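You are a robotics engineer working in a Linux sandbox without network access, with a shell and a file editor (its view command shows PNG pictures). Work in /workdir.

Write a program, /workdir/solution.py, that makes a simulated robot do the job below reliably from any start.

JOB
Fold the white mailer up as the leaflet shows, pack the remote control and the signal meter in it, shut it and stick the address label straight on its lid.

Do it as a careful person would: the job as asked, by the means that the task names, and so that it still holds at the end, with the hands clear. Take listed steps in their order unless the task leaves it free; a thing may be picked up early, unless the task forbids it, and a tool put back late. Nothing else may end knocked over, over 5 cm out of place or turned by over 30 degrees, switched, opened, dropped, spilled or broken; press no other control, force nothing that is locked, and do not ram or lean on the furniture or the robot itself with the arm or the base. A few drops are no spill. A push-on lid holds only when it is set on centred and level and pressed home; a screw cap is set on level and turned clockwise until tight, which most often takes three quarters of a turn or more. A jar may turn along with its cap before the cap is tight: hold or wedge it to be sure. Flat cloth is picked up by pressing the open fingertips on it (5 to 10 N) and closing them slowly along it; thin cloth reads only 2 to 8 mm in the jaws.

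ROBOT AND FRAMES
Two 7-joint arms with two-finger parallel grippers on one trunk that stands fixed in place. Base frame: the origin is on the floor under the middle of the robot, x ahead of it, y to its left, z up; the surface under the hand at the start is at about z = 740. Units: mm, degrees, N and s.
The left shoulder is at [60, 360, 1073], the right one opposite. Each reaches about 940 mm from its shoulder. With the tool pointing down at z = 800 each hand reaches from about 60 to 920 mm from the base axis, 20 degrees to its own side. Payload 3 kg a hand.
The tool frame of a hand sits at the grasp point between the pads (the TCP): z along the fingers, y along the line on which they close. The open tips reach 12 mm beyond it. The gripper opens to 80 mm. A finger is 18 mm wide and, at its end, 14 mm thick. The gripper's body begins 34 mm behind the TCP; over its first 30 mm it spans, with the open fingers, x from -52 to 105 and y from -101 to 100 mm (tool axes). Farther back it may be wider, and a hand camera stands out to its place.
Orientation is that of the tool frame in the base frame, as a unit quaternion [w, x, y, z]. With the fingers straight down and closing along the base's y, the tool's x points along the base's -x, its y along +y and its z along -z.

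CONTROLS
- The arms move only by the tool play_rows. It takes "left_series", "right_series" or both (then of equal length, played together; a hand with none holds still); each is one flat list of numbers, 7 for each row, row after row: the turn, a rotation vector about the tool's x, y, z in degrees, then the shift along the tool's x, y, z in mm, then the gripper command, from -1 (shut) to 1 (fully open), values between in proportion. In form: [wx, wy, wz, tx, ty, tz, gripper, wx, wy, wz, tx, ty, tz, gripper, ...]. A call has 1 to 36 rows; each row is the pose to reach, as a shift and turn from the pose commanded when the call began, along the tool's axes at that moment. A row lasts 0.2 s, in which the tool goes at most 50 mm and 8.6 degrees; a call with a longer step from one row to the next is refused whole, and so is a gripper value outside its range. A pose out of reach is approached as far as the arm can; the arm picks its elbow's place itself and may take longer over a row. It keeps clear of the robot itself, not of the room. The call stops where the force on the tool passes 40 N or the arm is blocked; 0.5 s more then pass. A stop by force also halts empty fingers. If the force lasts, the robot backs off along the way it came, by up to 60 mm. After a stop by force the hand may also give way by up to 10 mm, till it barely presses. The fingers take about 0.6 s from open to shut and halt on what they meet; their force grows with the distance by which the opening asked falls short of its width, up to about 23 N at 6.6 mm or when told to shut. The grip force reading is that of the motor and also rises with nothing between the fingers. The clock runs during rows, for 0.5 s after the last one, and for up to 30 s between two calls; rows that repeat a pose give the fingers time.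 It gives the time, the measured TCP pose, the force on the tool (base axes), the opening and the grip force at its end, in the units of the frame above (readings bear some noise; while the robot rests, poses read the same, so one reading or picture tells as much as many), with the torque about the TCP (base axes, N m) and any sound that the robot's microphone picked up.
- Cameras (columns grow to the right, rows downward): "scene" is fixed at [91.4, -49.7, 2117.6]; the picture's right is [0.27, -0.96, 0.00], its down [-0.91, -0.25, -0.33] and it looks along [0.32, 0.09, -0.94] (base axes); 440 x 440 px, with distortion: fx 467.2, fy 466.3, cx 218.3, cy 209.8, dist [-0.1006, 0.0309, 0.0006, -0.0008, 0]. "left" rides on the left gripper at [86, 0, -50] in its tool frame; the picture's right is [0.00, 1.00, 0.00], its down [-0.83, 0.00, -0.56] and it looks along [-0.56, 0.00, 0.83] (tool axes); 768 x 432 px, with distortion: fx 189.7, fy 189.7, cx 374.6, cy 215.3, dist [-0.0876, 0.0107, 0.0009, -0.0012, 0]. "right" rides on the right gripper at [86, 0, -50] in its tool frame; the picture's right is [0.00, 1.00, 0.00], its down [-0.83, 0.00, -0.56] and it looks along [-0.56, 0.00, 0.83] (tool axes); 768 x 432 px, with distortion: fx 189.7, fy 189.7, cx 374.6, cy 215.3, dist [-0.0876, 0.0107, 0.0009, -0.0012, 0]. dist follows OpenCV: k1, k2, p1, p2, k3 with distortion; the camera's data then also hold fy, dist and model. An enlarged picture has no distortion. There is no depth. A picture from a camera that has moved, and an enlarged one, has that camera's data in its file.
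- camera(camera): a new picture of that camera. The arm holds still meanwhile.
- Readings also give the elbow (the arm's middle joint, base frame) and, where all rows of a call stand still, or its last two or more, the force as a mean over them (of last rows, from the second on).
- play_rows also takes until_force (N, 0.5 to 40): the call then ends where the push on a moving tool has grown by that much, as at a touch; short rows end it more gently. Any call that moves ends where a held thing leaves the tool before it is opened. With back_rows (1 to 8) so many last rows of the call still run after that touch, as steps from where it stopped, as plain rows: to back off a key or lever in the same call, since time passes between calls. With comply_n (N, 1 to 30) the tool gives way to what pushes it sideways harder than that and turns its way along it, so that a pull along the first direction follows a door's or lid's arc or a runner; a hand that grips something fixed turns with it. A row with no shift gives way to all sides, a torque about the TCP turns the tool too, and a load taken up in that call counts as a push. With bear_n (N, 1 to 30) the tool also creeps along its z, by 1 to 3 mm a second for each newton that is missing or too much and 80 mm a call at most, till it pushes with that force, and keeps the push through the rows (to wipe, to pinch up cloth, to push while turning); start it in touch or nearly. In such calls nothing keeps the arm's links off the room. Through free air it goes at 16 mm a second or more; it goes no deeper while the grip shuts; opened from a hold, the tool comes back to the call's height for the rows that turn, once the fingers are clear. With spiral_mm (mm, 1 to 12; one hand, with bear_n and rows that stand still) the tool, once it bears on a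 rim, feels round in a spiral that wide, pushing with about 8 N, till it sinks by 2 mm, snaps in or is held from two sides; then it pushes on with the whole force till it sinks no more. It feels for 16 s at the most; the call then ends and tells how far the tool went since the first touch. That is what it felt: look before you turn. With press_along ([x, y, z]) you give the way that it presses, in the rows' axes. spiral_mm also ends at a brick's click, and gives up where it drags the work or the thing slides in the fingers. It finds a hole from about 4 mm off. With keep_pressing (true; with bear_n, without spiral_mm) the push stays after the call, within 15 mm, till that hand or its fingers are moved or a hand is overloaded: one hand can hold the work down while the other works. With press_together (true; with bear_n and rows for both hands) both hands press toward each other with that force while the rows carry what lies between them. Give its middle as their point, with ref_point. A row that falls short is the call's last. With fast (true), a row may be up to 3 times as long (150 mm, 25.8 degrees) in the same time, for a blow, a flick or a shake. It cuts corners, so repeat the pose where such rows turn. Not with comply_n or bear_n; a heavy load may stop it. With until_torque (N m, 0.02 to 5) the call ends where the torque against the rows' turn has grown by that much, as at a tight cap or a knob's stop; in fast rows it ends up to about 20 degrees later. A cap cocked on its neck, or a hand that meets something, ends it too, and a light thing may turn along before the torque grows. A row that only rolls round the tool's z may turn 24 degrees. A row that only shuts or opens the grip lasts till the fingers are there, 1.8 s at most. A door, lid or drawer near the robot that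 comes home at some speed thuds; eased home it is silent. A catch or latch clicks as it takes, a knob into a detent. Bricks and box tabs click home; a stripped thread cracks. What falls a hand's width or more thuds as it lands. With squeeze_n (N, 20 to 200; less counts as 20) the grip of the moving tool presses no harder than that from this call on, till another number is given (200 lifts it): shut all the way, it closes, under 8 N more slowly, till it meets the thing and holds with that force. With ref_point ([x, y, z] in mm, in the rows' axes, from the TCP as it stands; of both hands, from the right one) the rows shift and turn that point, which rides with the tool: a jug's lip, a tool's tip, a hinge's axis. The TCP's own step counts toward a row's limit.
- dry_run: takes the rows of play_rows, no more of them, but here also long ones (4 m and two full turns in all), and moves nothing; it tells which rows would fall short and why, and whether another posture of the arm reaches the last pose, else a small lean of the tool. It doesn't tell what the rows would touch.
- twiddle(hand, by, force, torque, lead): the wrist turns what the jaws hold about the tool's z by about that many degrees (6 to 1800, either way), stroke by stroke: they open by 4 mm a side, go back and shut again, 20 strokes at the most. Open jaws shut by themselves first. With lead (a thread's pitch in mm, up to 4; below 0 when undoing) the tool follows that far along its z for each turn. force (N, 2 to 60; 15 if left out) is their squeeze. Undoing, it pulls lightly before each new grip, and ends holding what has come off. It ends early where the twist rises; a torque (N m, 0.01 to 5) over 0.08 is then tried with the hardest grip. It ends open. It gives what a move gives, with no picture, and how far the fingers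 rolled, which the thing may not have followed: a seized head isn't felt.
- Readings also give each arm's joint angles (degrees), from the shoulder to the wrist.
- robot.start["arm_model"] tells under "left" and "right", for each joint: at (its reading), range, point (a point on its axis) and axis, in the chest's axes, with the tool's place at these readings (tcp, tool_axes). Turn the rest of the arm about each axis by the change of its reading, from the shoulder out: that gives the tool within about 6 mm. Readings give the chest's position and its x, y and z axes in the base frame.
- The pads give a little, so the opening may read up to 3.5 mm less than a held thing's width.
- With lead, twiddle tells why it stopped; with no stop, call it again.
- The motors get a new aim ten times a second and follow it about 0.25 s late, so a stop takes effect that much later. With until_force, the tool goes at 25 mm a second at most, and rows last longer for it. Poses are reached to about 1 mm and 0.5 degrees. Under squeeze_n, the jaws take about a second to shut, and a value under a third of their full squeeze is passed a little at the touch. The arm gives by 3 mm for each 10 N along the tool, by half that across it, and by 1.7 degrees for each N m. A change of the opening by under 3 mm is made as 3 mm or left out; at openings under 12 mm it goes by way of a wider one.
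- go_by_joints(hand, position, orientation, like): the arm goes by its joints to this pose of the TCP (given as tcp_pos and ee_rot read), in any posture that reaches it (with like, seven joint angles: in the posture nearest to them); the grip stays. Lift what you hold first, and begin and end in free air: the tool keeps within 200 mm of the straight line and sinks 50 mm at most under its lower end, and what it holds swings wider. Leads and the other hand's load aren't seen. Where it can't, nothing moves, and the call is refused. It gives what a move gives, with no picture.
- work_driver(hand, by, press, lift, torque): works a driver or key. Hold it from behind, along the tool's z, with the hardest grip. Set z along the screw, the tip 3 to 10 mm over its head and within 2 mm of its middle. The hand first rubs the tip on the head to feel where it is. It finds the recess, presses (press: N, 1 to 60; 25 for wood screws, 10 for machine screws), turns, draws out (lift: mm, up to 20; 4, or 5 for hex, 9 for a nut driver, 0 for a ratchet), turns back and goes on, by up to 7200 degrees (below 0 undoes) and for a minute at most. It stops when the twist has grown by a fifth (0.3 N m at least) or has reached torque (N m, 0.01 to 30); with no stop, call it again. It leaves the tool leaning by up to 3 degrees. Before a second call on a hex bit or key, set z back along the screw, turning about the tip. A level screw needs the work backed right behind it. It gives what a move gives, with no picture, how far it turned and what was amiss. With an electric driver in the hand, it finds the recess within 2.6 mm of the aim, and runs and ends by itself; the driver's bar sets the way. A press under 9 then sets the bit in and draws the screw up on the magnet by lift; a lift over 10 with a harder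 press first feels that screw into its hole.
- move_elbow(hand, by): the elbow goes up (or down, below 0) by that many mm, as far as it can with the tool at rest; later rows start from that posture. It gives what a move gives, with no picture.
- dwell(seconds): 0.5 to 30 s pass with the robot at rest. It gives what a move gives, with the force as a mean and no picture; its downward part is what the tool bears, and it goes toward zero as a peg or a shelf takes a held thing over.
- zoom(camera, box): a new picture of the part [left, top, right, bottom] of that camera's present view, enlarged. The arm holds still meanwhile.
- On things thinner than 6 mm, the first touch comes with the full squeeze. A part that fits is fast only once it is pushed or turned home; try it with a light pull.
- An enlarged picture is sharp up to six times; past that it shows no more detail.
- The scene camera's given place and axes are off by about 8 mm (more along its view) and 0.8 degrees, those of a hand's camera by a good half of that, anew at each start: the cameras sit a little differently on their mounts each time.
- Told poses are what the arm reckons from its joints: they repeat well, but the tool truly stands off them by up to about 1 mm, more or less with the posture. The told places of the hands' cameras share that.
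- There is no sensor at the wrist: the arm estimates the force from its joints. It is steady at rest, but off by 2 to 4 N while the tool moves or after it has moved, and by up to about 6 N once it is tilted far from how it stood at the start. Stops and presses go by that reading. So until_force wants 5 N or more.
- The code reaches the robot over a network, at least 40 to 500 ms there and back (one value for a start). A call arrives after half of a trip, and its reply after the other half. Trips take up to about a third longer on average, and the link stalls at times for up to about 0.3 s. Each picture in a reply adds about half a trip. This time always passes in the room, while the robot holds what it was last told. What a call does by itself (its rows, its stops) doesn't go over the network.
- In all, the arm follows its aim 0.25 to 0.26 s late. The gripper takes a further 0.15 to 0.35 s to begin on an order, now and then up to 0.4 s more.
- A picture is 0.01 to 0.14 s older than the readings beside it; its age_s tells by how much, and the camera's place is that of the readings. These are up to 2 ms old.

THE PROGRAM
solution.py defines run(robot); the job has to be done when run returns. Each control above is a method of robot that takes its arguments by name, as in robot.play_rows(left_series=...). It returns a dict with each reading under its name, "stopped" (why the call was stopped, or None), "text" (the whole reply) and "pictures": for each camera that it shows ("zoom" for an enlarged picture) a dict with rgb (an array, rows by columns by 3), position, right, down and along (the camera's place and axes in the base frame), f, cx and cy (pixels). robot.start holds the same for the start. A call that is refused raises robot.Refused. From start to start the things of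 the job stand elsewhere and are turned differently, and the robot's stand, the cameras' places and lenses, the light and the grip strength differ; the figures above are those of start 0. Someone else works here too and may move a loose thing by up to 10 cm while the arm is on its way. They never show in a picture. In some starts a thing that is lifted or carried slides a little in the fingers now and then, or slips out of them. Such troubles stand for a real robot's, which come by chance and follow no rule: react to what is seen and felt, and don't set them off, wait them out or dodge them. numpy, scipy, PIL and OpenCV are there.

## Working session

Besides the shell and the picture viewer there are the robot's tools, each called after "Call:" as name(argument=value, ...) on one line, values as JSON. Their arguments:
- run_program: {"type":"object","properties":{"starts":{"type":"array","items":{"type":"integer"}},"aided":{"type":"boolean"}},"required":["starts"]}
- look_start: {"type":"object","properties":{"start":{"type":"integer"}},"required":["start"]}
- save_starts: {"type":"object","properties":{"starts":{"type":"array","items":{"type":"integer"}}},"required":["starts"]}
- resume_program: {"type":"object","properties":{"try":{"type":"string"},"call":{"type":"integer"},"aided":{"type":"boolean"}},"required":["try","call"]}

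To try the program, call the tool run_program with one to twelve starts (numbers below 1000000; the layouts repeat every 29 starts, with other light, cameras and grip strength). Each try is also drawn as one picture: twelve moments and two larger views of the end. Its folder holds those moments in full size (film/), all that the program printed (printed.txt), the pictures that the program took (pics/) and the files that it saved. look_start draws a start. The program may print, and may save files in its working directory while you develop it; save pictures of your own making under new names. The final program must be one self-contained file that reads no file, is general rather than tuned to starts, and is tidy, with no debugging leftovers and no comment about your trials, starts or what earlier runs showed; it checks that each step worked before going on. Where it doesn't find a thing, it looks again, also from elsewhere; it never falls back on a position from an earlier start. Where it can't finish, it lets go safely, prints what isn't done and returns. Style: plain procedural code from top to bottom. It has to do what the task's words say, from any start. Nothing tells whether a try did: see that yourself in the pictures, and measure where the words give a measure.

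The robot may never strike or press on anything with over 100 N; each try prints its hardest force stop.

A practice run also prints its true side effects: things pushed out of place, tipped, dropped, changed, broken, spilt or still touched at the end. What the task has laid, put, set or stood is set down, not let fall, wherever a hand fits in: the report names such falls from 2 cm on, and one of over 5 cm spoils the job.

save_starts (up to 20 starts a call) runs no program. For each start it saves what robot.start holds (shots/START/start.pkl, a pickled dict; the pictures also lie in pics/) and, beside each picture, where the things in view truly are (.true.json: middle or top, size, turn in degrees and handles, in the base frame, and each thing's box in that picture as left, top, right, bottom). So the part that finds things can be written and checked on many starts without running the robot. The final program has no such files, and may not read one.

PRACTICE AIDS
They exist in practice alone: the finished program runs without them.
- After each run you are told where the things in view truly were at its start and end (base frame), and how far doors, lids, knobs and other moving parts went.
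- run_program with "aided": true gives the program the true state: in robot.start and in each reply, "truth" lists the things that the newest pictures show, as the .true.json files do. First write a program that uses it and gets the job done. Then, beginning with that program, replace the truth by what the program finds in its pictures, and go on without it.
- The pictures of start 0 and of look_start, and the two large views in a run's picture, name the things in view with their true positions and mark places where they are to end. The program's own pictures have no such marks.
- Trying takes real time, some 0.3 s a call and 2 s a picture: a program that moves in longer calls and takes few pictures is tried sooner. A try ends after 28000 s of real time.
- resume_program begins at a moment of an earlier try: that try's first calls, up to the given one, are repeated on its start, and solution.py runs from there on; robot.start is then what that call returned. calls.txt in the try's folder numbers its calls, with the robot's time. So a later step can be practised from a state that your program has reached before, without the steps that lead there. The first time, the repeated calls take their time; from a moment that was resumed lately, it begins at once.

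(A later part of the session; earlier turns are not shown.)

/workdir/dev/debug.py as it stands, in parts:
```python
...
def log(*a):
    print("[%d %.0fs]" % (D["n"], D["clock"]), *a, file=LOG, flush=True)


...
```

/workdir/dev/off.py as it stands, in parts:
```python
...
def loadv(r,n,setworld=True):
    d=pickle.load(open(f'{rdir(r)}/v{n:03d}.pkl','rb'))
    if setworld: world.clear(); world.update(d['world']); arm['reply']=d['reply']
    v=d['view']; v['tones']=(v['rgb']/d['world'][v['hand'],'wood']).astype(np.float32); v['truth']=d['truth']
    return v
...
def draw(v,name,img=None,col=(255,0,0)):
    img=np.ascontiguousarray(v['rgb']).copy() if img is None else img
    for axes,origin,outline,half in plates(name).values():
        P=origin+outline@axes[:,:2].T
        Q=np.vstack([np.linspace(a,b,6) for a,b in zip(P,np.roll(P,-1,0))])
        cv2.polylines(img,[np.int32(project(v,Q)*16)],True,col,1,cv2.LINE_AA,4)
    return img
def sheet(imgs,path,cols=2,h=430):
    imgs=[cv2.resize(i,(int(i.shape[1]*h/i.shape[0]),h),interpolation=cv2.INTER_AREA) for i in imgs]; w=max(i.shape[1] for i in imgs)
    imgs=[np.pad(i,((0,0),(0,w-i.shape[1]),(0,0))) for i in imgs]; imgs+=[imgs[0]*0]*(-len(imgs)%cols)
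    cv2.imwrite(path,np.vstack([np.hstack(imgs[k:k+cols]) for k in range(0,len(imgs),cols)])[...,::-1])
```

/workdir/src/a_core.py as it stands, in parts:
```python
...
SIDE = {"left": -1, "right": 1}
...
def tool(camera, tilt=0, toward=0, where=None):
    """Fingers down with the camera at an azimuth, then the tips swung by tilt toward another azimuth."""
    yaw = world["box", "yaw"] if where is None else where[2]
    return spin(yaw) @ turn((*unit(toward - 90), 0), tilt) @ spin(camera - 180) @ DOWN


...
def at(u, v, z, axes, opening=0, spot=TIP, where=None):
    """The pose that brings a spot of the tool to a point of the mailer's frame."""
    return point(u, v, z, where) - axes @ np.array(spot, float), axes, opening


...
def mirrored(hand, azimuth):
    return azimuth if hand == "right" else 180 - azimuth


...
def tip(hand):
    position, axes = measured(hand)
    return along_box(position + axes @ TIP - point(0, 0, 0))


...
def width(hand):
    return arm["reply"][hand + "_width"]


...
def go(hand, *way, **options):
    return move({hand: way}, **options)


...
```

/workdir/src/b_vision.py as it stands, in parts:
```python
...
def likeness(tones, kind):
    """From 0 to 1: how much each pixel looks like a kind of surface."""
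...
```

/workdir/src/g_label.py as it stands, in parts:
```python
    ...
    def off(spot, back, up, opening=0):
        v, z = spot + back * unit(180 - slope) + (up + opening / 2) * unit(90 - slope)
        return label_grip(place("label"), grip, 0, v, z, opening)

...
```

```bash
cd /workdir && dev/L 102_start24 . END 400 | grep -B3 "TROUBLE the left" | cut -c1-230; dev/L 102_start24 "step 7" "END" 400 | sed 's/q\[[^]]*\]//g; s/cpu.*rw=//' | cut -c1-150 | grep -v "feel_\|edge_on\|TROUBLE\|| l\|recover\|lift_off" ; cat > /tmp/t.py <<'E'
exec(open('/workdir/dev/off.py').read())
views=[loadv('102_start27',n) for n in (262,263)]
sheet([draw(v,'box') for v in views]+[np.uint8(255*np.dstack([likeness(v['tones'],'grey')]*3)) for v in views],'/tmp/a.png',2,330)
E
python /tmp/t.py
```

```text
[28] slide_blank:1079 | l [175.5 176.8 2.2] F[-0.3 0.7 1.7] w0.0 q[40 18 1 164 10 -2 30] | r [-58.9 -71 3.2] F[0.4 -0.6 6] w0.0 q[42 85 -2 25 2 70 41] box@[36.8 34.2 2]64
[29] slide_blank:1079 | l [173.6 179.9 2.1] F[0.4 1.1 0.8] w0.0 q[40 18 1 164 11 -2 31] | r [-58.9 -71.2 3.2] F[0.5 -1.1 6.1] w0.0 q[42 85 -2 25 2 70 41] box@[35.4 35.7 2]65
[30] slide_blank:1080 | l [177.6 182.3 2.1] F[-0.3 1.1 -0.2] w0.0 q[40 18 1 164 11 -2 31] | r [-58.9 -71.2 3.2] F[0.4 -1.3 6] w0.0 q[42 85 -2 26 2 69 41] SHORT r row 2 (row 2: the arm is stretched; short by 6.0 mm and 0.0 degrees)
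[30] TROUBLE the left hand fell short of its aim make_ready:1133 slide_blank:1080 move:165
[266] #### step 7 rolling a side wall
[277] pry_up:1180 | r [232.6 -30.2 1.1] F[1.1 1.8 1.2] w0.0  
[282] pry_up:1182 | r [209.3 -29.3 45.7] F[7.6 1.7 7] w0.0  rt=11 ri=38
[283] pry_up:1185 | r [235.8 -29.9 2.4] F[-2 0.2 0.3] w0.0  rt=-0 ri=14 box@[1.5 -1.9 2]0
[284] curl_side:1323 | r [178.5 -30.4 80.7] F[-0.6 0.6 1.1] w11.9  ro=30 rt=14 ri=41
[285] curl_side:1326 | r [70.8 -29.9 84.2] F[-2.2 0.4 8] w11.9  rfe=90 rbe=90 ro=90 ri=44
[286] curl_side:1332 | r [62.4 -29.8 70.2] F[-1.2 1.9 1.7] w11.9  ro=88 rt=57 ri=30
[287] curl_side:1333 | r [92.2 -30.1 70] F[0.7 0.8 2.6] w70.0  rfe=88 rbe=88 ro=75 rt=64 ri=35
[288] persist:176 | r [88.3 -22.3 58] F[-2.5 -2.4 7.5] w59.2  rbe=94 rt=59 ri=54
[289] persist:176 | r [81.3 -13.9 53.2] F[-1 -0.8 2.1] w35.7  rbe=89 ro=89 rt=66 ri=48
[290] persist:176 | r [82.9 -6.1 41] F[-2.2 -1.4 3.8] w30.3  rbe=91 rt=81 ri=56
[291] persist:176 | r [87.3 -0.1 31.4] F[-3 2 4] w22.4  rt=84 ri=74 box@[0.4 0.1 2]0
[292] persist:176 | r [90.8 -0 31.6] F[-5.3 1.7 4.4] w13.9  rt=73 ri=98
[293] seat_tab:1367 | r [85.8 -0.2 23.2] F[-3.5 0.5 3.3] w27.5  rbe=89 rt=75 ri=82 box@[1.5 -1.9 2]0
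[294] seat_tab:1370 | r [93.3 0.1 22.7] F[0.8 0.7 1.8] w9.2  rt=69 ri=111
[295] seat_tab:1374 | r [95.2 -0.3 23.6] F[-6.7 -1 0.5] w15.6  rt=71 ri=103 box@[3.5 -1.8 2]-1
[296] seat_tab:1376 | r [94.4 0.5 17.7] F[-5.4 -2.3 7.2] w15.6  
[297] seat_tab:1379 | r [94.3 0.8 17.8] F[-3.2 -2.9 15.5] w15.6  rt=70 ri=105
[298] seat_tab:1379 | r [94.1 1.3 17.8] F[-2.3 -1.7 18.2] w15.6  rfe=90 box@[1.5 -1.9 2]-1
[299] seat_tab:1379 | r [93.3 1.4 17.9] F[3.4 -3.6 25.3] w15.6  rfe=92 rbe=91 ro=91
[300] seat_tab:1379 | r [93.8 1.5 17.9] F[-0.2 -2.3 25.8] w16.0  
[301] seat_tab:1379 | r [93.5 1.6 17.9] F[2.6 -2.5 24.3] w15.6  ri=107
[302] seat_tab:1379 | r [93.5 1.6 17.9] F[-0.6 -0.4 24.3] w15.3  rfe=90 rbe=90
[303] seat_tab:1383 | r [93.7 0 21.8] F[-3.2 1.1 -0.3] w15.3  ri=105
[304] seat_tab:1370 | r [92.7 0.1 22.2] F[2.8 1.9 1.7] w9.2  ri=112
[305] seat_tab:1374 | r [95.6 -0.7 22.6] F[-4 -0.6 0.8] w15.6  ri=106
[306] seat_tab:1376 | r [95.2 0.3 17.8] F[-3.1 -1.8 9.3] w15.3  
[307] seat_tab:1379 | r [94.7 1.1 17.9] F[-1.9 -1.6 16.8] w15.6  
[308] seat_tab:1379 | r [94.9 1.3 17.9] F[1.7 -5.2 25.1] w15.6  rfe=92 ri=107
[309] seat_tab:1379 | r [93.9 1.8 18.1] F[5.9 -5.8 27.3] w15.6  rbe=91
[310] seat_tab:1379 | r [94.4 1.8 18.2] F[0.8 -1.8 26.2] w16.0  
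[311] seat_tab:1379 | r [94.1 2 18.1] F[4.5 -1.8 26.7] w15.6  
[312] seat_tab:1379 | r [93.5 2.1 18.1] F[4.7 -4.6 31.6] w15.0  
[313] seat_tab:1383 | r [93.9 -0.3 22.2] F[0.4 1.2 2.6] w15.0  rfe=90 rbe=89
[314] seat_tab:1370 | r [92.9 0.4 22.3] F[1.3 2 2.6] w9.2  ri=111
[315] seat_tab:1374 | r [95.7 -0.1 23] F[-6.4 0.6 1.7] w15.6  ri=106
[316] seat_tab:1376 | r [95.1 0.3 18] F[-4.5 -0.6 8] w15.6  
[317] seat_tab:1379 | r [94.6 1.1 18] F[-3.1 0.2 14] w15.6  
[318] seat_tab:1379 | r [94.6 1.4 18] F[-1.2 -2.6 20.1] w15.6  rfe=92 ri=107
[319] seat_tab:1379 | r [93.9 2 18] F[6.6 -4.2 30.7] w15.6  rbe=91
[320] seat_tab:1379 | r [94.3 2.1 18] F[2 -2 30.9] w15.6  
[321] seat_tab:1379 | r [93.9 2.2 18] F[7.5 -2.7 33.5] w15.6  
[322] seat_tab:1379 | r [93.6 2.4 18] F[1.6 -2.5 31.4] w15.3  
[323] seat_tab:1383 | r [93.7 -0.5 22.4] F[-2.6 -0.8 -0.8] w15.3  rfe=90 rbe=89
[324] seat_tab:1370 | r [92.9 0 22.3] F[1 0.9 1.8] w9.2  ri=111
[325] seat_tab:1374 | r [95.9 -0.5 22.7] F[-6.6 0.3 0.6] w15.6  ri=106
[326] seat_tab:1376 | r [95.1 0.5 17.8] F[-4.7 -1.3 8.2] w15.6  
[327] seat_tab:1379 | r [95.1 1 17.9] F[-2.9 0 14.7] w15.6  
[328] seat_tab:1379 | r [94.8 1.3 17.9] F[0.2 -3.3 22.6] w15.6  ri=108
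[329] seat_tab:1379 | r [94.1 1.8 17.8] F[7.1 -5 32.5] w15.6  rfe=92 rbe=91
[330] seat_tab:1379 | r [94.7 1.9 17.9] F[2.2 -1.4 26.3] w16.0  
[331] seat_tab:1379 | r [94.1 2.1 17.8] F[8 -3.2 31.7] w15.6  
[332] seat_tab:1379 | r [93.7 2.2 17.8] F[2.8 -4 31.3] w15.3  rfe=90
[333] seat_tab:1383 | r [94 -0.4 22.4] F[-2.2 -1.1 -0.2] w15.3  rbe=89
[334] seat_tab:1386 | r [92.9 0.1 90.4] F[-0.7 -0.3 0.3] w40.1  rfe=86 rbe=86 ro=52 rt=46 ri=65
[342] == look 92/90 rfe=90/86 rbe=90/86 ro=51/52 rt=54/46 ri=56/65
[349] roll_side:1350 | r [131.1 -30.5 59.5] F[-2.9 0.9 1.8] w70.0  
[350] persist:176 | r [122.2 -22.4 49.2] F[-1.6 2.9 1.6] w58.1  back=80
[351] persist:176 | r [81.6 -14.1 52.4] F[0.8 0.6 0.5] w36.0  back=84 rfe=89 rbe=91 ro=89 rt=43 ri=75
[352] persist:176 | r [83 -5.9 40.2] F[2.4 1.8 2.9] w30.3  rt=58 ri=81
[353] persist:176 | r [86.9 -0.2 31.1] F[0.8 -0.5 2.4] w22.4  rbe=90 rt=65 ri=92
[354] persist:176 | r [91.3 0.3 30.8] F[1.4 -1.3 1.9] w12.9  rt=70 ri=104
[355] seat_tab:1367 | r [86.2 0.7 22.7] F[-0.9 -0.3 4.1] w27.9  back=83 rt=66 ri=90
[356] seat_tab:1370 | r [93.4 0.4 22.3] F[2.6 -0.6 2.1] w9.2  rt=68 ri=112
[357] seat_tab:1374 | r [96.1 -0.2 23.2] F[-3.2 -1.4 2.9] w15.3  ri=108
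[358] seat_tab:1376 | r [95.7 0.5 17.9] F[-1.5 -2 12.8] w15.3  rt=70
[359] seat_tab:1379 | r [95.6 0.8 17.9] F[1.8 -3.4 19.5] w15.6  
[360] seat_tab:1379 | r [95.4 1.1 17.9] F[3.7 -3.5 22.4] w15.6  rfe=91
[361] seat_tab:1379 | r [94.4 1.6 18] F[8 -5 26.2] w15.3  box@[0.1 -1.6 1]-0
[362] seat_tab:1379 | r [95 1.7 18] F[2.7 -3.2 27.5] w15.6  
[363] seat_tab:1379 | r [94.6 1.8 18] F[7.9 -3 26.4] w15.3  
[364] seat_tab:1379 | r [93.8 2 17.7] F[3.1 -3.5 24.7] w15.0  
[365] seat_tab:1383 | r [93.8 0 22.4] F[-2.1 0.8 1.1] w15.0  rfe=90 box@[2.1 -1.4 2]-0
[366] seat_tab:1370 | r [93.3 0.2 22.4] F[1.9 1.3 1] w9.2  ri=112
[367] seat_tab:1374 | r [96.1 -0.6 22.9] F[-4.1 -0.6 1.6] w15.3  ri=108
[368] seat_tab:1376 | r [95.8 0.3 18] F[-1.1 -2.4 11.9] w15.3  
[369] seat_tab:1379 | r [95.8 0.7 18] F[0.5 -1.7 17.7] w15.6  
[370] seat_tab:1379 | r [95.5 1.2 18.1] F[5.2 -5.8 28.8] w15.6  rfe=92
[371] seat_tab:1379 | r [94.6 1.6 17.9] F[8.4 -4.2 27.2] w15.3  
[372] seat_tab:1379 | r [95.2 1.6 17.9] F[0.9 -2.1 26.9] w15.6  
[373] seat_tab:1379 | r [94.6 1.8 17.9] F[10 -4.5 34.3] w15.3  
[374] seat_tab:1379 | r [94.1 1.9 17.8] F[3.7 -3.3 24.7] w15.0  box@[0.1 -1.6 2]1
[375] seat_tab:1383 | r [93.9 0.6 22.1] F[-1 2.1 0.4] w15.0  rfe=90 box@[2.1 -1.4 2]-0
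[376] seat_tab:1370 | r [93.1 -0.2 22.1] F[3 3.3 0.5] w9.2  ri=112 box@[0.1 -1.6 2]-0
[377] seat_tab:1374 | r [96.2 -0.4 23] F[-2.5 2.2 0.1] w15.3  ri=108 box@[2.1 -1.4 2]-0
[378] seat_tab:1376 | r [96.2 0.8 18.1] F[0.2 1 11.3] w15.3  
[379] seat_tab:1379 | r [95.8 1.1 18.1] F[2.1 -0.5 17.6] w15.6  rfe=91
[380] seat_tab:1379 | r [96 1.2 18.1] F[4.6 -5.4 27.1] w15.6  
[381] seat_tab:1379 | r [94.9 1.8 18.1] F[7.7 -4.6 27.4] w15.3  
[382] seat_tab:1379 | r [95.3 2 18.1] F[5 -2.2 28.1] w15.6  box@[0.1 -1.6 2]-0
[383] seat_tab:1379 | r [94.8 2.1 18.1] F[8.5 -2.5 29.7] w15.6  
[384] seat_tab:1379 | r [94.2 2.3 18] F[3.9 -3.4 31.5] w15.0  
[385] seat_tab:1383 | r [94.6 0.3 22.8] F[-1.5 0.4 2] w15.0  rfe=90 box@[2.1 -1.4 2]-0
[386] seat_tab:1370 | r [93.4 -0.2 22.3] F[1.8 -0.1 0.5] w9.2  ri=111
[387] seat_tab:1374 | r [96.3 0.1 23] F[-5.3 -0.7 0.4] w15.3  ri=107
[388] seat_tab:1376 | r [95.8 0.2 17.8] F[-5.2 -0.3 9.3] w15.3  
[389] seat_tab:1379 | r [95.6 0.7 17.8] F[-1.4 -2.8 17.8] w15.6  
[390] seat_tab:1379 | r [95.4 1.2 17.9] F[0 -0.3 22] w15.6  rfe=92
[391] seat_tab:1379 | r [94.5 1.7 17.9] F[7.6 -3.6 32.2] w15.3  box@[0.1 -1.6 2]-0
[392] seat_tab:1379 | r [95.1 1.8 18] F[1.2 -1.1 27.4] w16.0  
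[393] seat_tab:1379 | r [94.5 2 18] F[10 -5.3 37.1] w15.6  
[394] seat_tab:1379 | r [94 2.1 17.9] F[3.1 0.2 27.6] w15.0  
[395] seat_tab:1383 | r [94 0.3 22.5] F[-0.8 0.4 -0.1] w15.0  rfe=90 box@[2.1 -1.4 2]-0
[396] seat_tab:1386 | r [92.3 -0.3 90.1] F[-1.4 1.6 1] w40.1  
[404] == look 92/90 rfe=90/90 rbe=90/89 ro=90/90 rt=90/70 ri=90/108
[411] roll_side:1350 | r [91.5 -29.7 69.5] F[-0.9 1 4.6] w70.0  rfe=86 rbe=86 ro=51 rt=45 ri=66
[412] persist:176 | r [91.1 -22.5 57.3] F[2.1 -1.9 9.5] w59.2  rbe=85 rt=54 ri=64
[413] persist:176 | r [81.9 -15.8 60.1] F[7 -8.4 19.6] w38.1  rfe=92 rbe=115 ro=60 rt=76 ri=39 box@[-1.4 1.9 2]1
[414] persist:176 | r [80.6 -11.9 60.2] F[0.3 -0.9 8.1] w47.3  STOP row 6 (right hand): passed its limit at 44 N rfe=86 rbe=87 ro=53 rt=56 ri=62
[415] persist:178 | r [77.8 -9.2 61.5] F[-1.5 1.1 5.6] w31.6  STOP row 13 (right hand): passed its limit at 48 N rbe=92 ro=56 box@[-2.6 3.8 2]1
[423] == look 92/90 rfe=90/86 rbe=90/89 ro=52/52 rt=54/46 ri=52/63
[430] roll_side:1350 | r [131.3 -30.5 59.7] F[-2.3 4.3 1.9] w70.0  
[431] persist:176 | r [121.6 -22.2 48.9] F[-0.8 3.1 2.3] w59.2  ri=68
[432] persist:176 | r [82.7 -14.2 56.5] F[4.3 -2.3 9.8] w36.7  rfe=89 rbe=146 ro=85 rt=18 ri=96 box@[-1.8 0.9 2]1
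[433] persist:176 | r [79.4 -8.5 55.3] F[3.1 -13.4 35.1] w34.7  front=88 back=92 ro=89 rt=2 ri=111 box@[-3 4.8 2]2
[434] persist:178 | r [79.1 -8.3 54.8] F[3.8 -14.4 34.5] w34.7  
[443] == look 92/90 rfe=90/86 rbe=90/89 ro=49/51 rt=48/28 ri=50/66
[443] END cpu 26.756439038
```

View /tmp/a.png

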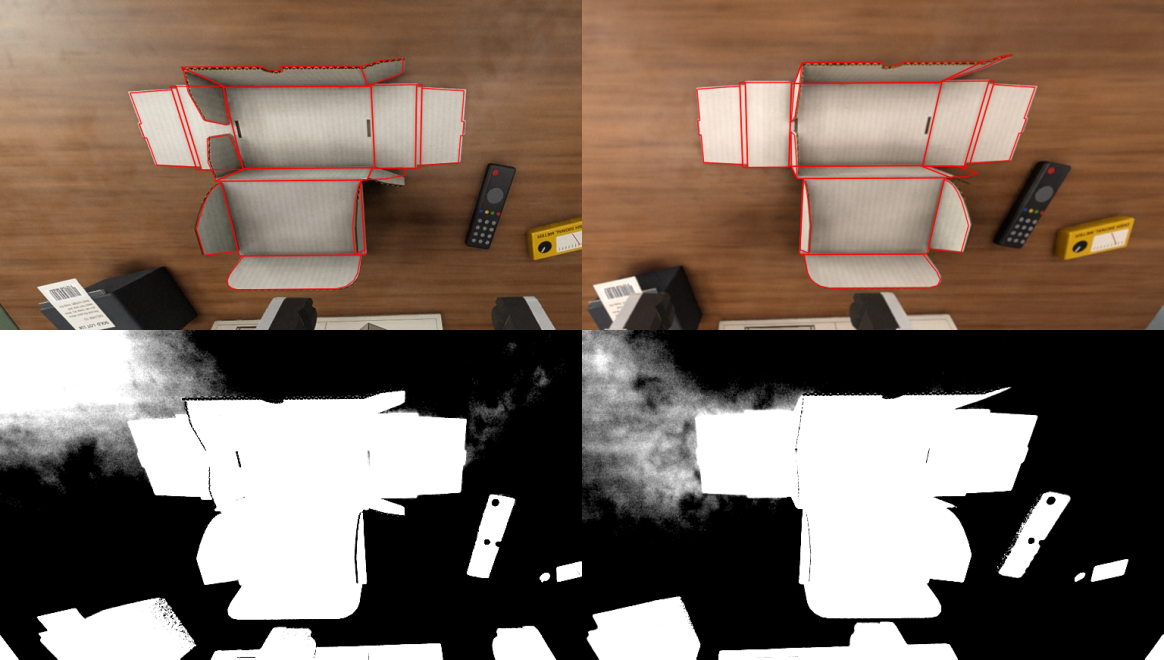

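```bash
cd /workdir && cat > /tmp/x.py <<'E'
def experiment():
    hand = "right"
    def astride(z, opening, u, tilt=0):
        return at(SIDE[hand] * u, 0, z, tool(270, tilt, mirrored(hand, 0)), opening)
    w = width(hand); u = abs(tip(hand)[0])
    go(hand, *[astride(22, 15, u)] * 3)
    go(hand, *[astride(21, w + 0.3, u)] * 4)
    for z in (17, 14, 12, 10.5, 9.5):
        go(hand, *[astride(z, w + 0.3, u)] * 3, mm=1.2, slack=30)
    go(hand, *[astride(9.5, 15, u)] * 4, slack=30)
    go(hand, *[astride(9.5, 15, u + 1, 3)] * 4, slack=30)
    go(hand, astride(22.5, 15, 94), mm=4)
E
python mk.py resume=102_start24:7 call=294 exp=/tmp/x.py; sed -n '/^def likeness/,/^def /p' src/b_vision.py; sed -n '/^def plan_slide/,$p' src/d_plan.py; sed -n '/^def between/,/^def plan_slide/p' src/d_plan.py | tail -n +10
```

```text
102_start24 call 294
def likeness(tones, kind):
    """From 0 to 1: how much each pixel looks like a kind of surface."""
    red, green, blue = np.moveaxis(tones + 0.02, -1, 0)
    grey = np.clip(np.log(blue / red) / 0.2 - 1.25, 0, 1)
    if kind == "card":
        return grey * np.clip(green / 0.4 - 3, 0, 1)
    if kind == "dark":
        return grey * np.clip(5 - red / 0.2, 0, 1)
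    if kind == "yellow":
        return np.clip(np.log(green / blue) / 0.2 - 1.3, 0, 1)
    if kind == "wood":
        return np.clip(3 - np.maximum(abs(np.log(blue / red)), 2 * abs(np.log(green / red))) / 0.12, 0, 1)
    if kind == "shade":
        return np.clip(green / 4, 0, 1)
    return grey


def standing(*names):
def plan_slide(start, goal):
    """Strokes that take the flat blank clear of things: slide it to a free spot, turn it there, slide it on."""
    middle = (0, 45)
    outline = np.vstack([rim(panel, 14)[0] for panel in BLANK if np.ptp(panel, axis=0).min() > 14])
    gaps = [cv2.distanceTransform(np.uint8(~covered([footprint(name)], place(name))), cv2.DIST_L2, 5) * CELL
            for name in ("label", "leaflet", *loose_items())]
    gaps[1] = np.minimum(gaps[1], np.maximum(GRID[..., 0] - 180, 0))
    short, paths = wrap(goal[2] - start[2]), []
    for swing in (short, short - np.sign(short) * 360)[:1 + (abs(short) > 120)]:
        end = np.array([*goal[:2], start[2] + swing])
        paths.append([start] + between(start, end, middle))
        for x in np.arange(max(world["edge"] + 110, 380), world["leaflet", "x"] - 180, 25):
            for y in range(-100, 230, 30):
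                first, second = (np.array([*((x, y) - laid(middle, (0, 0, yaw))), yaw]) for yaw in (start[2], end[2]))
                paths.append([start] + between(start, first) + between(first, second, middle) + between(second, end))
    best, stands = (np.inf, None), stances()
    for path in paths:
        spots = spread_over(outline, path[1:])
        room = [under(gap, spots).min(axis=1) for gap in gaps]
        cost = (len(path) + sum(np.sum(np.maximum(0, 16 - gap) ** 2) / 8 for gap in room[:2])
                + sum(25 * (gap.min() < 10) for gap in room[2:]))
        if cost < best[0] and (plan := strokes(path, stands)):
            best = min(best, (cost + 10 * len(plan), plan), key=lambda option: option[0])
    if best[1] is None:
        raise Trouble("the blank cannot be taken hold of")
    return best[1]


def room_taken(stage, where, path):
    """The cells that have to be free of loose things for a stage and for the way to it."""
    taken = covered([outline for outline, z in ZONES[stage] if z < 25], where, 4)
    fingers = [rectangle(139, 174, 52, 88) * corner for corner in CORNERS if world["front"] < 60]
    for step in path:
        taken |= covered(plan_view() + fingers, step, 6)
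    return taken

def stances():
    """For each hand and each side for its camera, the cells of the map on which its shut fingers can stand."""
    top, found = heights(("label", "leaflet"), 14), {}
    for hand in HANDS:
        distance = np.linalg.norm(GRID - SHOULDER[hand][:2], axis=-1)
        for camera in (270, 315, 0, 240, 45):
            free = (distance > 278) & (distance < 820) & (GRID[..., 0] > 230)
            for x, y, z in hand_points(tool(mirrored(hand, camera), where=SQUARE), 0):
                free &= np.roll(top, (-round(x / CELL), -round(y / CELL)), (0, 1)) <= z + 12
            found[hand, camera] = free
    return found


def strokes(path, stands):
    """Split a path into stretches, each made with the fingers in two opposite corners: (grips, places) each."""
    spots = spread_over(CORNERS * (154, 68), path)
    found, first = [], 0
    while first < len(path) - 1:
        options = []
        for right, left in zip(range(4), (2, 3, 0, 1)):
            apart = spots[first:, left, 1] - spots[first:, right, 1]
            grips, length = {}, len(path)
            for hand, corner in (("right", right), ("left", left)):
                runs = {camera: np.append(under(free, spots[first:, corner]) & (apart > -20), False).argmin()
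                        for (owner, camera), free in stands.items() if owner == hand}
                camera = max(runs, key=runs.get)
                grips[hand] = (CORNERS[corner], tool(mirrored(hand, camera), where=SQUARE))
                length = min(length, runs[camera])
            options.append((length, apart[:length + 1].min(), grips))
        length, _, grips = max(options, key=lambda option: option[:2])
        if length < 2:
            return None
        found.append((grips, path[first:first + length]))
        first += length - 1
    return found


def plan_slide(start, goal):
```

Call:
resume_program(try="102_start24", call=294, aided=true)

```text
start 24: the program ran to its end; ended at 589 s after 10 calls; force stops 0; side effects: mailer front is still touched; picture: runs/103_start24/film.png
truly, at the start (base frame, mm): white mailer middle [572.0, 155.0, 741.0], turned 136.0 degrees; remote control middle [555.0, 496.0, 748.0], turned 103.0 degrees; white mailer inside top [569.0, 152.0, 743.0], turned 136.0 degrees; signal meter middle [739.0, 428.0, 748.0], turned -125.0 degrees; address label middle [533.0, -291.0, 815.0], turned -53.0 degrees; white mailer tuck flap middle [406.0, -14.0, 741.0], turned to -0.0 degrees (shut 90.0, open 0.0); white mailer lid middle [459.0, 40.0, 741.0], turned to -0.0 degrees (shut 90.0, open 0.0); white mailer left lid wing middle [535.0, -34.0, 741.0], turned to 0.0 degrees (shut 90.0, open 0.0); white mailer right lid wing middle [383.0, 115.0, 741.0], turned to 0.0 degrees (shut 90.0, open 0.0); white mailer back wall middle [515.0, 97.0, 741.0], turned to -0.0 degrees (shut 90.0, open 0.0); white mailer right front ear middle [545.0, 292.0, 741.0], turned to -0.0 degrees (shut 90.0, open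 0.0); white mailer right inner wall middle [436.0, 288.0, 741.0], turned to -0.0 degrees (shut 90.0, open 0.0); white mailer right wall top middle [459.0, 266.0, 741.0], turned to -0.0 degrees (shut 90.0, open 0.0); white mailer left back ear middle [598.0, 18.0, 741.0], turned to 0.0 degrees (shut 90.0, open 0.0); white mailer right outer wall middle [482.0, 243.0, 741.0], turned to -0.0 degrees (shut 90.0, open 0.0); white mailer right back ear middle [434.0, 179.0, 741.0], turned to 0.0 degrees (shut 90.0, open 0.0)
truly, at the end (base frame, mm): white mailer middle [431.0, 113.0, 742.0], turned -93.0 degrees; remote control middle [555.0, 496.0, 748.0], turned 103.0 degrees; white mailer inside top [435.0, 113.0, 743.0], turned -93.0 degrees; signal meter middle [739.0, 428.0, 748.0], turned -125.0 degrees; address label middle [533.0, -291.0, 815.0], turned -53.0 degrees; white mailer right inner wall middle [426.0, 25.0, 772.0], turned to 87.3 degrees (shut 90.0, open 0.0); white mailer right outer wall middle [425.0, 18.0, 771.0], turned to 89.5 degrees (shut 90.0, open 0.0); white mailer right wall top middle [426.0, 21.0, 801.0], turned to 92.0 degrees (shut 90.0, open 0.0); white mailer right back ear middle [455.0, 19.0, 770.0], turned to 89.4 degrees (shut 90.0, open 0.0); white mailer right front ear middle [397.0, 23.0, 770.0], turned to 89.4 degrees (shut 90.0, open 0.0); white mailer left front ear middle [408.0, 209.0, 770.0], turned to 85.6 degrees (shut 90.0, open 0.0); white mailer front wall middle [380.0, 117.0, 771.0], turned to 90.0 degrees (shut 90.0, open 0.0); white mailer left back ear middle [467.0, 205.0, 770.0], turned to 88.2 degrees (shut 90.0, open 0.0); white mailer left outer wall middle [439.0, 239.0, 742.0], turned to 0.7 degrees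 (shut 90.0, open 0.0); white mailer back wall middle [483.0, 110.0, 771.0], turned to 88.3 degrees (shut 90.0, open 0.0); white mailer right lid wing middle [525.0, 23.0, 831.0], turned to 90.1 degrees (shut 90.0, open 0.0)
truly, parts that move: white mailer tuck flap turns from 90 (shut) to 0 (open) degrees: -0 at the start, -0 to 113.6 on the way, 66 at the end; white mailer lid turns from 90 (shut) to 0 (open) degrees: -0 at the start, -140 to -0 on the way, -77.5 at the end; white mailer left lid wing turns from 90 (shut) to 0 (open) degrees: 0 at the start, 0 to 152.6 on the way, 89.8 at the end; white mailer right lid wing turns from 90 (shut) to 0 (open) degrees: 0 at the start, 0 to 152.3 on the way, 90.1 at the end; white mailer back wall turns from 90 (shut) to 0 (open) degrees: -0 at the start, -0 to 151.6 on the way, 88.3 at the end; white mailer right front ear turns from 90 (shut) to 0 (open) degrees: -0 at the start, -31.3 to 143.9 on the way, 89.4 at the end; white mailer right inner wall turns from 90 (shut) to 0 (open) degrees: -0 at the start, -0 to 111.3 on the way, 87.3 at the end; white mailer right wall top turns from 90 (shut) to 0 (open) degrees: -0 at the start, -0.4 to 92 on the way, 92 at the end
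step 0 calls 304 t 589.3
```

```bash
cd /workdir && dev/L 103_start24 . END 130; cat > /tmp/t.py <<'E'
exec(open('/workdir/dev/off.py').read())
for n in (262,263):
    v=loadv('102_start27',n); t=cv2.resize(v['tones'],(582,330),interpolation=cv2.INTER_AREA)+0.02
    for nm,(x,y) in dict(glare=(150,70),glare2=(60,50),glare3=(110,40),floor=(300,110),side=(150,120),shade=(205,95),shade2=(210,220),wall=(300,78),wood=(450,240),woodshadow=(390,200)).items():
        r,g,b=t[y,x]; print(n,nm,'%.2f %.2f %.2f lbr %.2f'%(r,g,b,np.log(b/r)))
    break
E
python /tmp/t.py; grep -n '"grey"\|"card"\|"wood"' src/*.py | cut -c1-170
```

```text
[295] experiment:2075 | r [92.9 0 21.9] F[-2.9 0.4 1.7] w15.3 front=90 back=83 lfe=86 lbe=88 rfe=89 rbe=89 ro=89 rt=71 ri=103 box@
[296] experiment:2076 | r [93.3 0.2 21.4] F[1.2 2 3.7] w9.5 ri=110
[297] experiment:2078 | r [93.3 0 18.7] F[0.9 1.4 5.9] w9.5 rt=75 ri=105
[298] experiment:2078 | r [93.2 0.1 16.9] F[2.1 0.9 9] w9.5 rt=78 ri=102
[299] experiment:2078 | r [93 0.3 16.6] F[3.4 -0.1 14.1] w9.9 click back=88 rt=81 ri=99
[300] experiment:2078 | r [92.8 0.5 16.5] F[4 -0.7 16.3] w9.9 
[301] experiment:2078 | r [92.7 0.6 16.4] F[4.1 0.8 18.1] w9.9 
[302] experiment:2079 | r [93.3 0.4 16.5] F[-0.2 0.7 2.1] w15.6 ri=97
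[303] experiment:2080 | r [93.4 1.2 15.6] F[3.1 -2.3 14.5] w15.6 rt=92 ri=87
[304] experiment:2081 | r [93.7 0.3 22] F[-1.2 0.9 0.9] w15.6 rw=90
[304] END cpu 0.707978308
262 glare 1.23 1.47 1.89 lbr 0.42
262 glare2 1.46 1.87 2.49 lbr 0.54
262 glare3 1.31 1.64 2.12 lbr 0.48
262 floor 1.62 2.26 3.26 lbr 0.70
262 side 1.86 2.64 3.81 lbr 0.72
262 shade 0.86 1.20 1.61 lbr 0.62
262 shade2 0.93 1.32 1.79 lbr 0.66
262 wall 1.09 1.51 2.06 lbr 0.64
262 wood 0.72 0.70 0.68 lbr -0.05
262 woodshadow 0.48 0.45 0.45 lbr -0.05
src/b_vision.py:80:    if (hand, "wood") not in world:
src/b_vision.py:84:        world[hand, "wood"] = np.median(colours[warmth > np.percentile(warmth, 55)], axis=0)
src/b_vision.py:85:    view["tones"] = (picture["rgb"] / world[hand, "wood"]).astype(np.float32)
src/b_vision.py:241:    if kind == "card":
src/b_vision.py:247:    if kind == "wood":
src/b_vision.py:328:    wood = np.mean(table_map(views, "wood", 0)[abs(GRID[:, 0, 0] - 700) < 160], axis=0)
src/b_vision.py:355:        card = table_map(views, "card", corners(plates("box"))[:, 2].mean() - TABLE)
src/b_vision.py:359:        paper = table_map(views, "grey", 0) * ~covered(plan_view(), place("box"), 6)
src/b_vision.py:362:                 (table_map(views, "card", 0), 0.3, [foot + (0, 60)], 0)]
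src/b_vision.py:365:        card, dark = table_map(views, "card", 75), table_map(views, "dark", 75)
src/b_vision.py:372:                     for kind in ("dark" if name == "remote" else "yellow", "wood"))
src/b_vision.py:417:    maps = [(2 * table_map([view], "grey", 30, ("label", "leaflet")) - 1) * on_table() for view in views]
src/b_vision.py:433:        grey = cv2.resize(likeness(view["tones"], "grey"), size, interpolation=cv2.INTER_AREA)
src/b_vision.py:435:        card = cv2.resize(likeness(view["tones"], "card"), size, interpolation=cv2.INTER_AREA)
```

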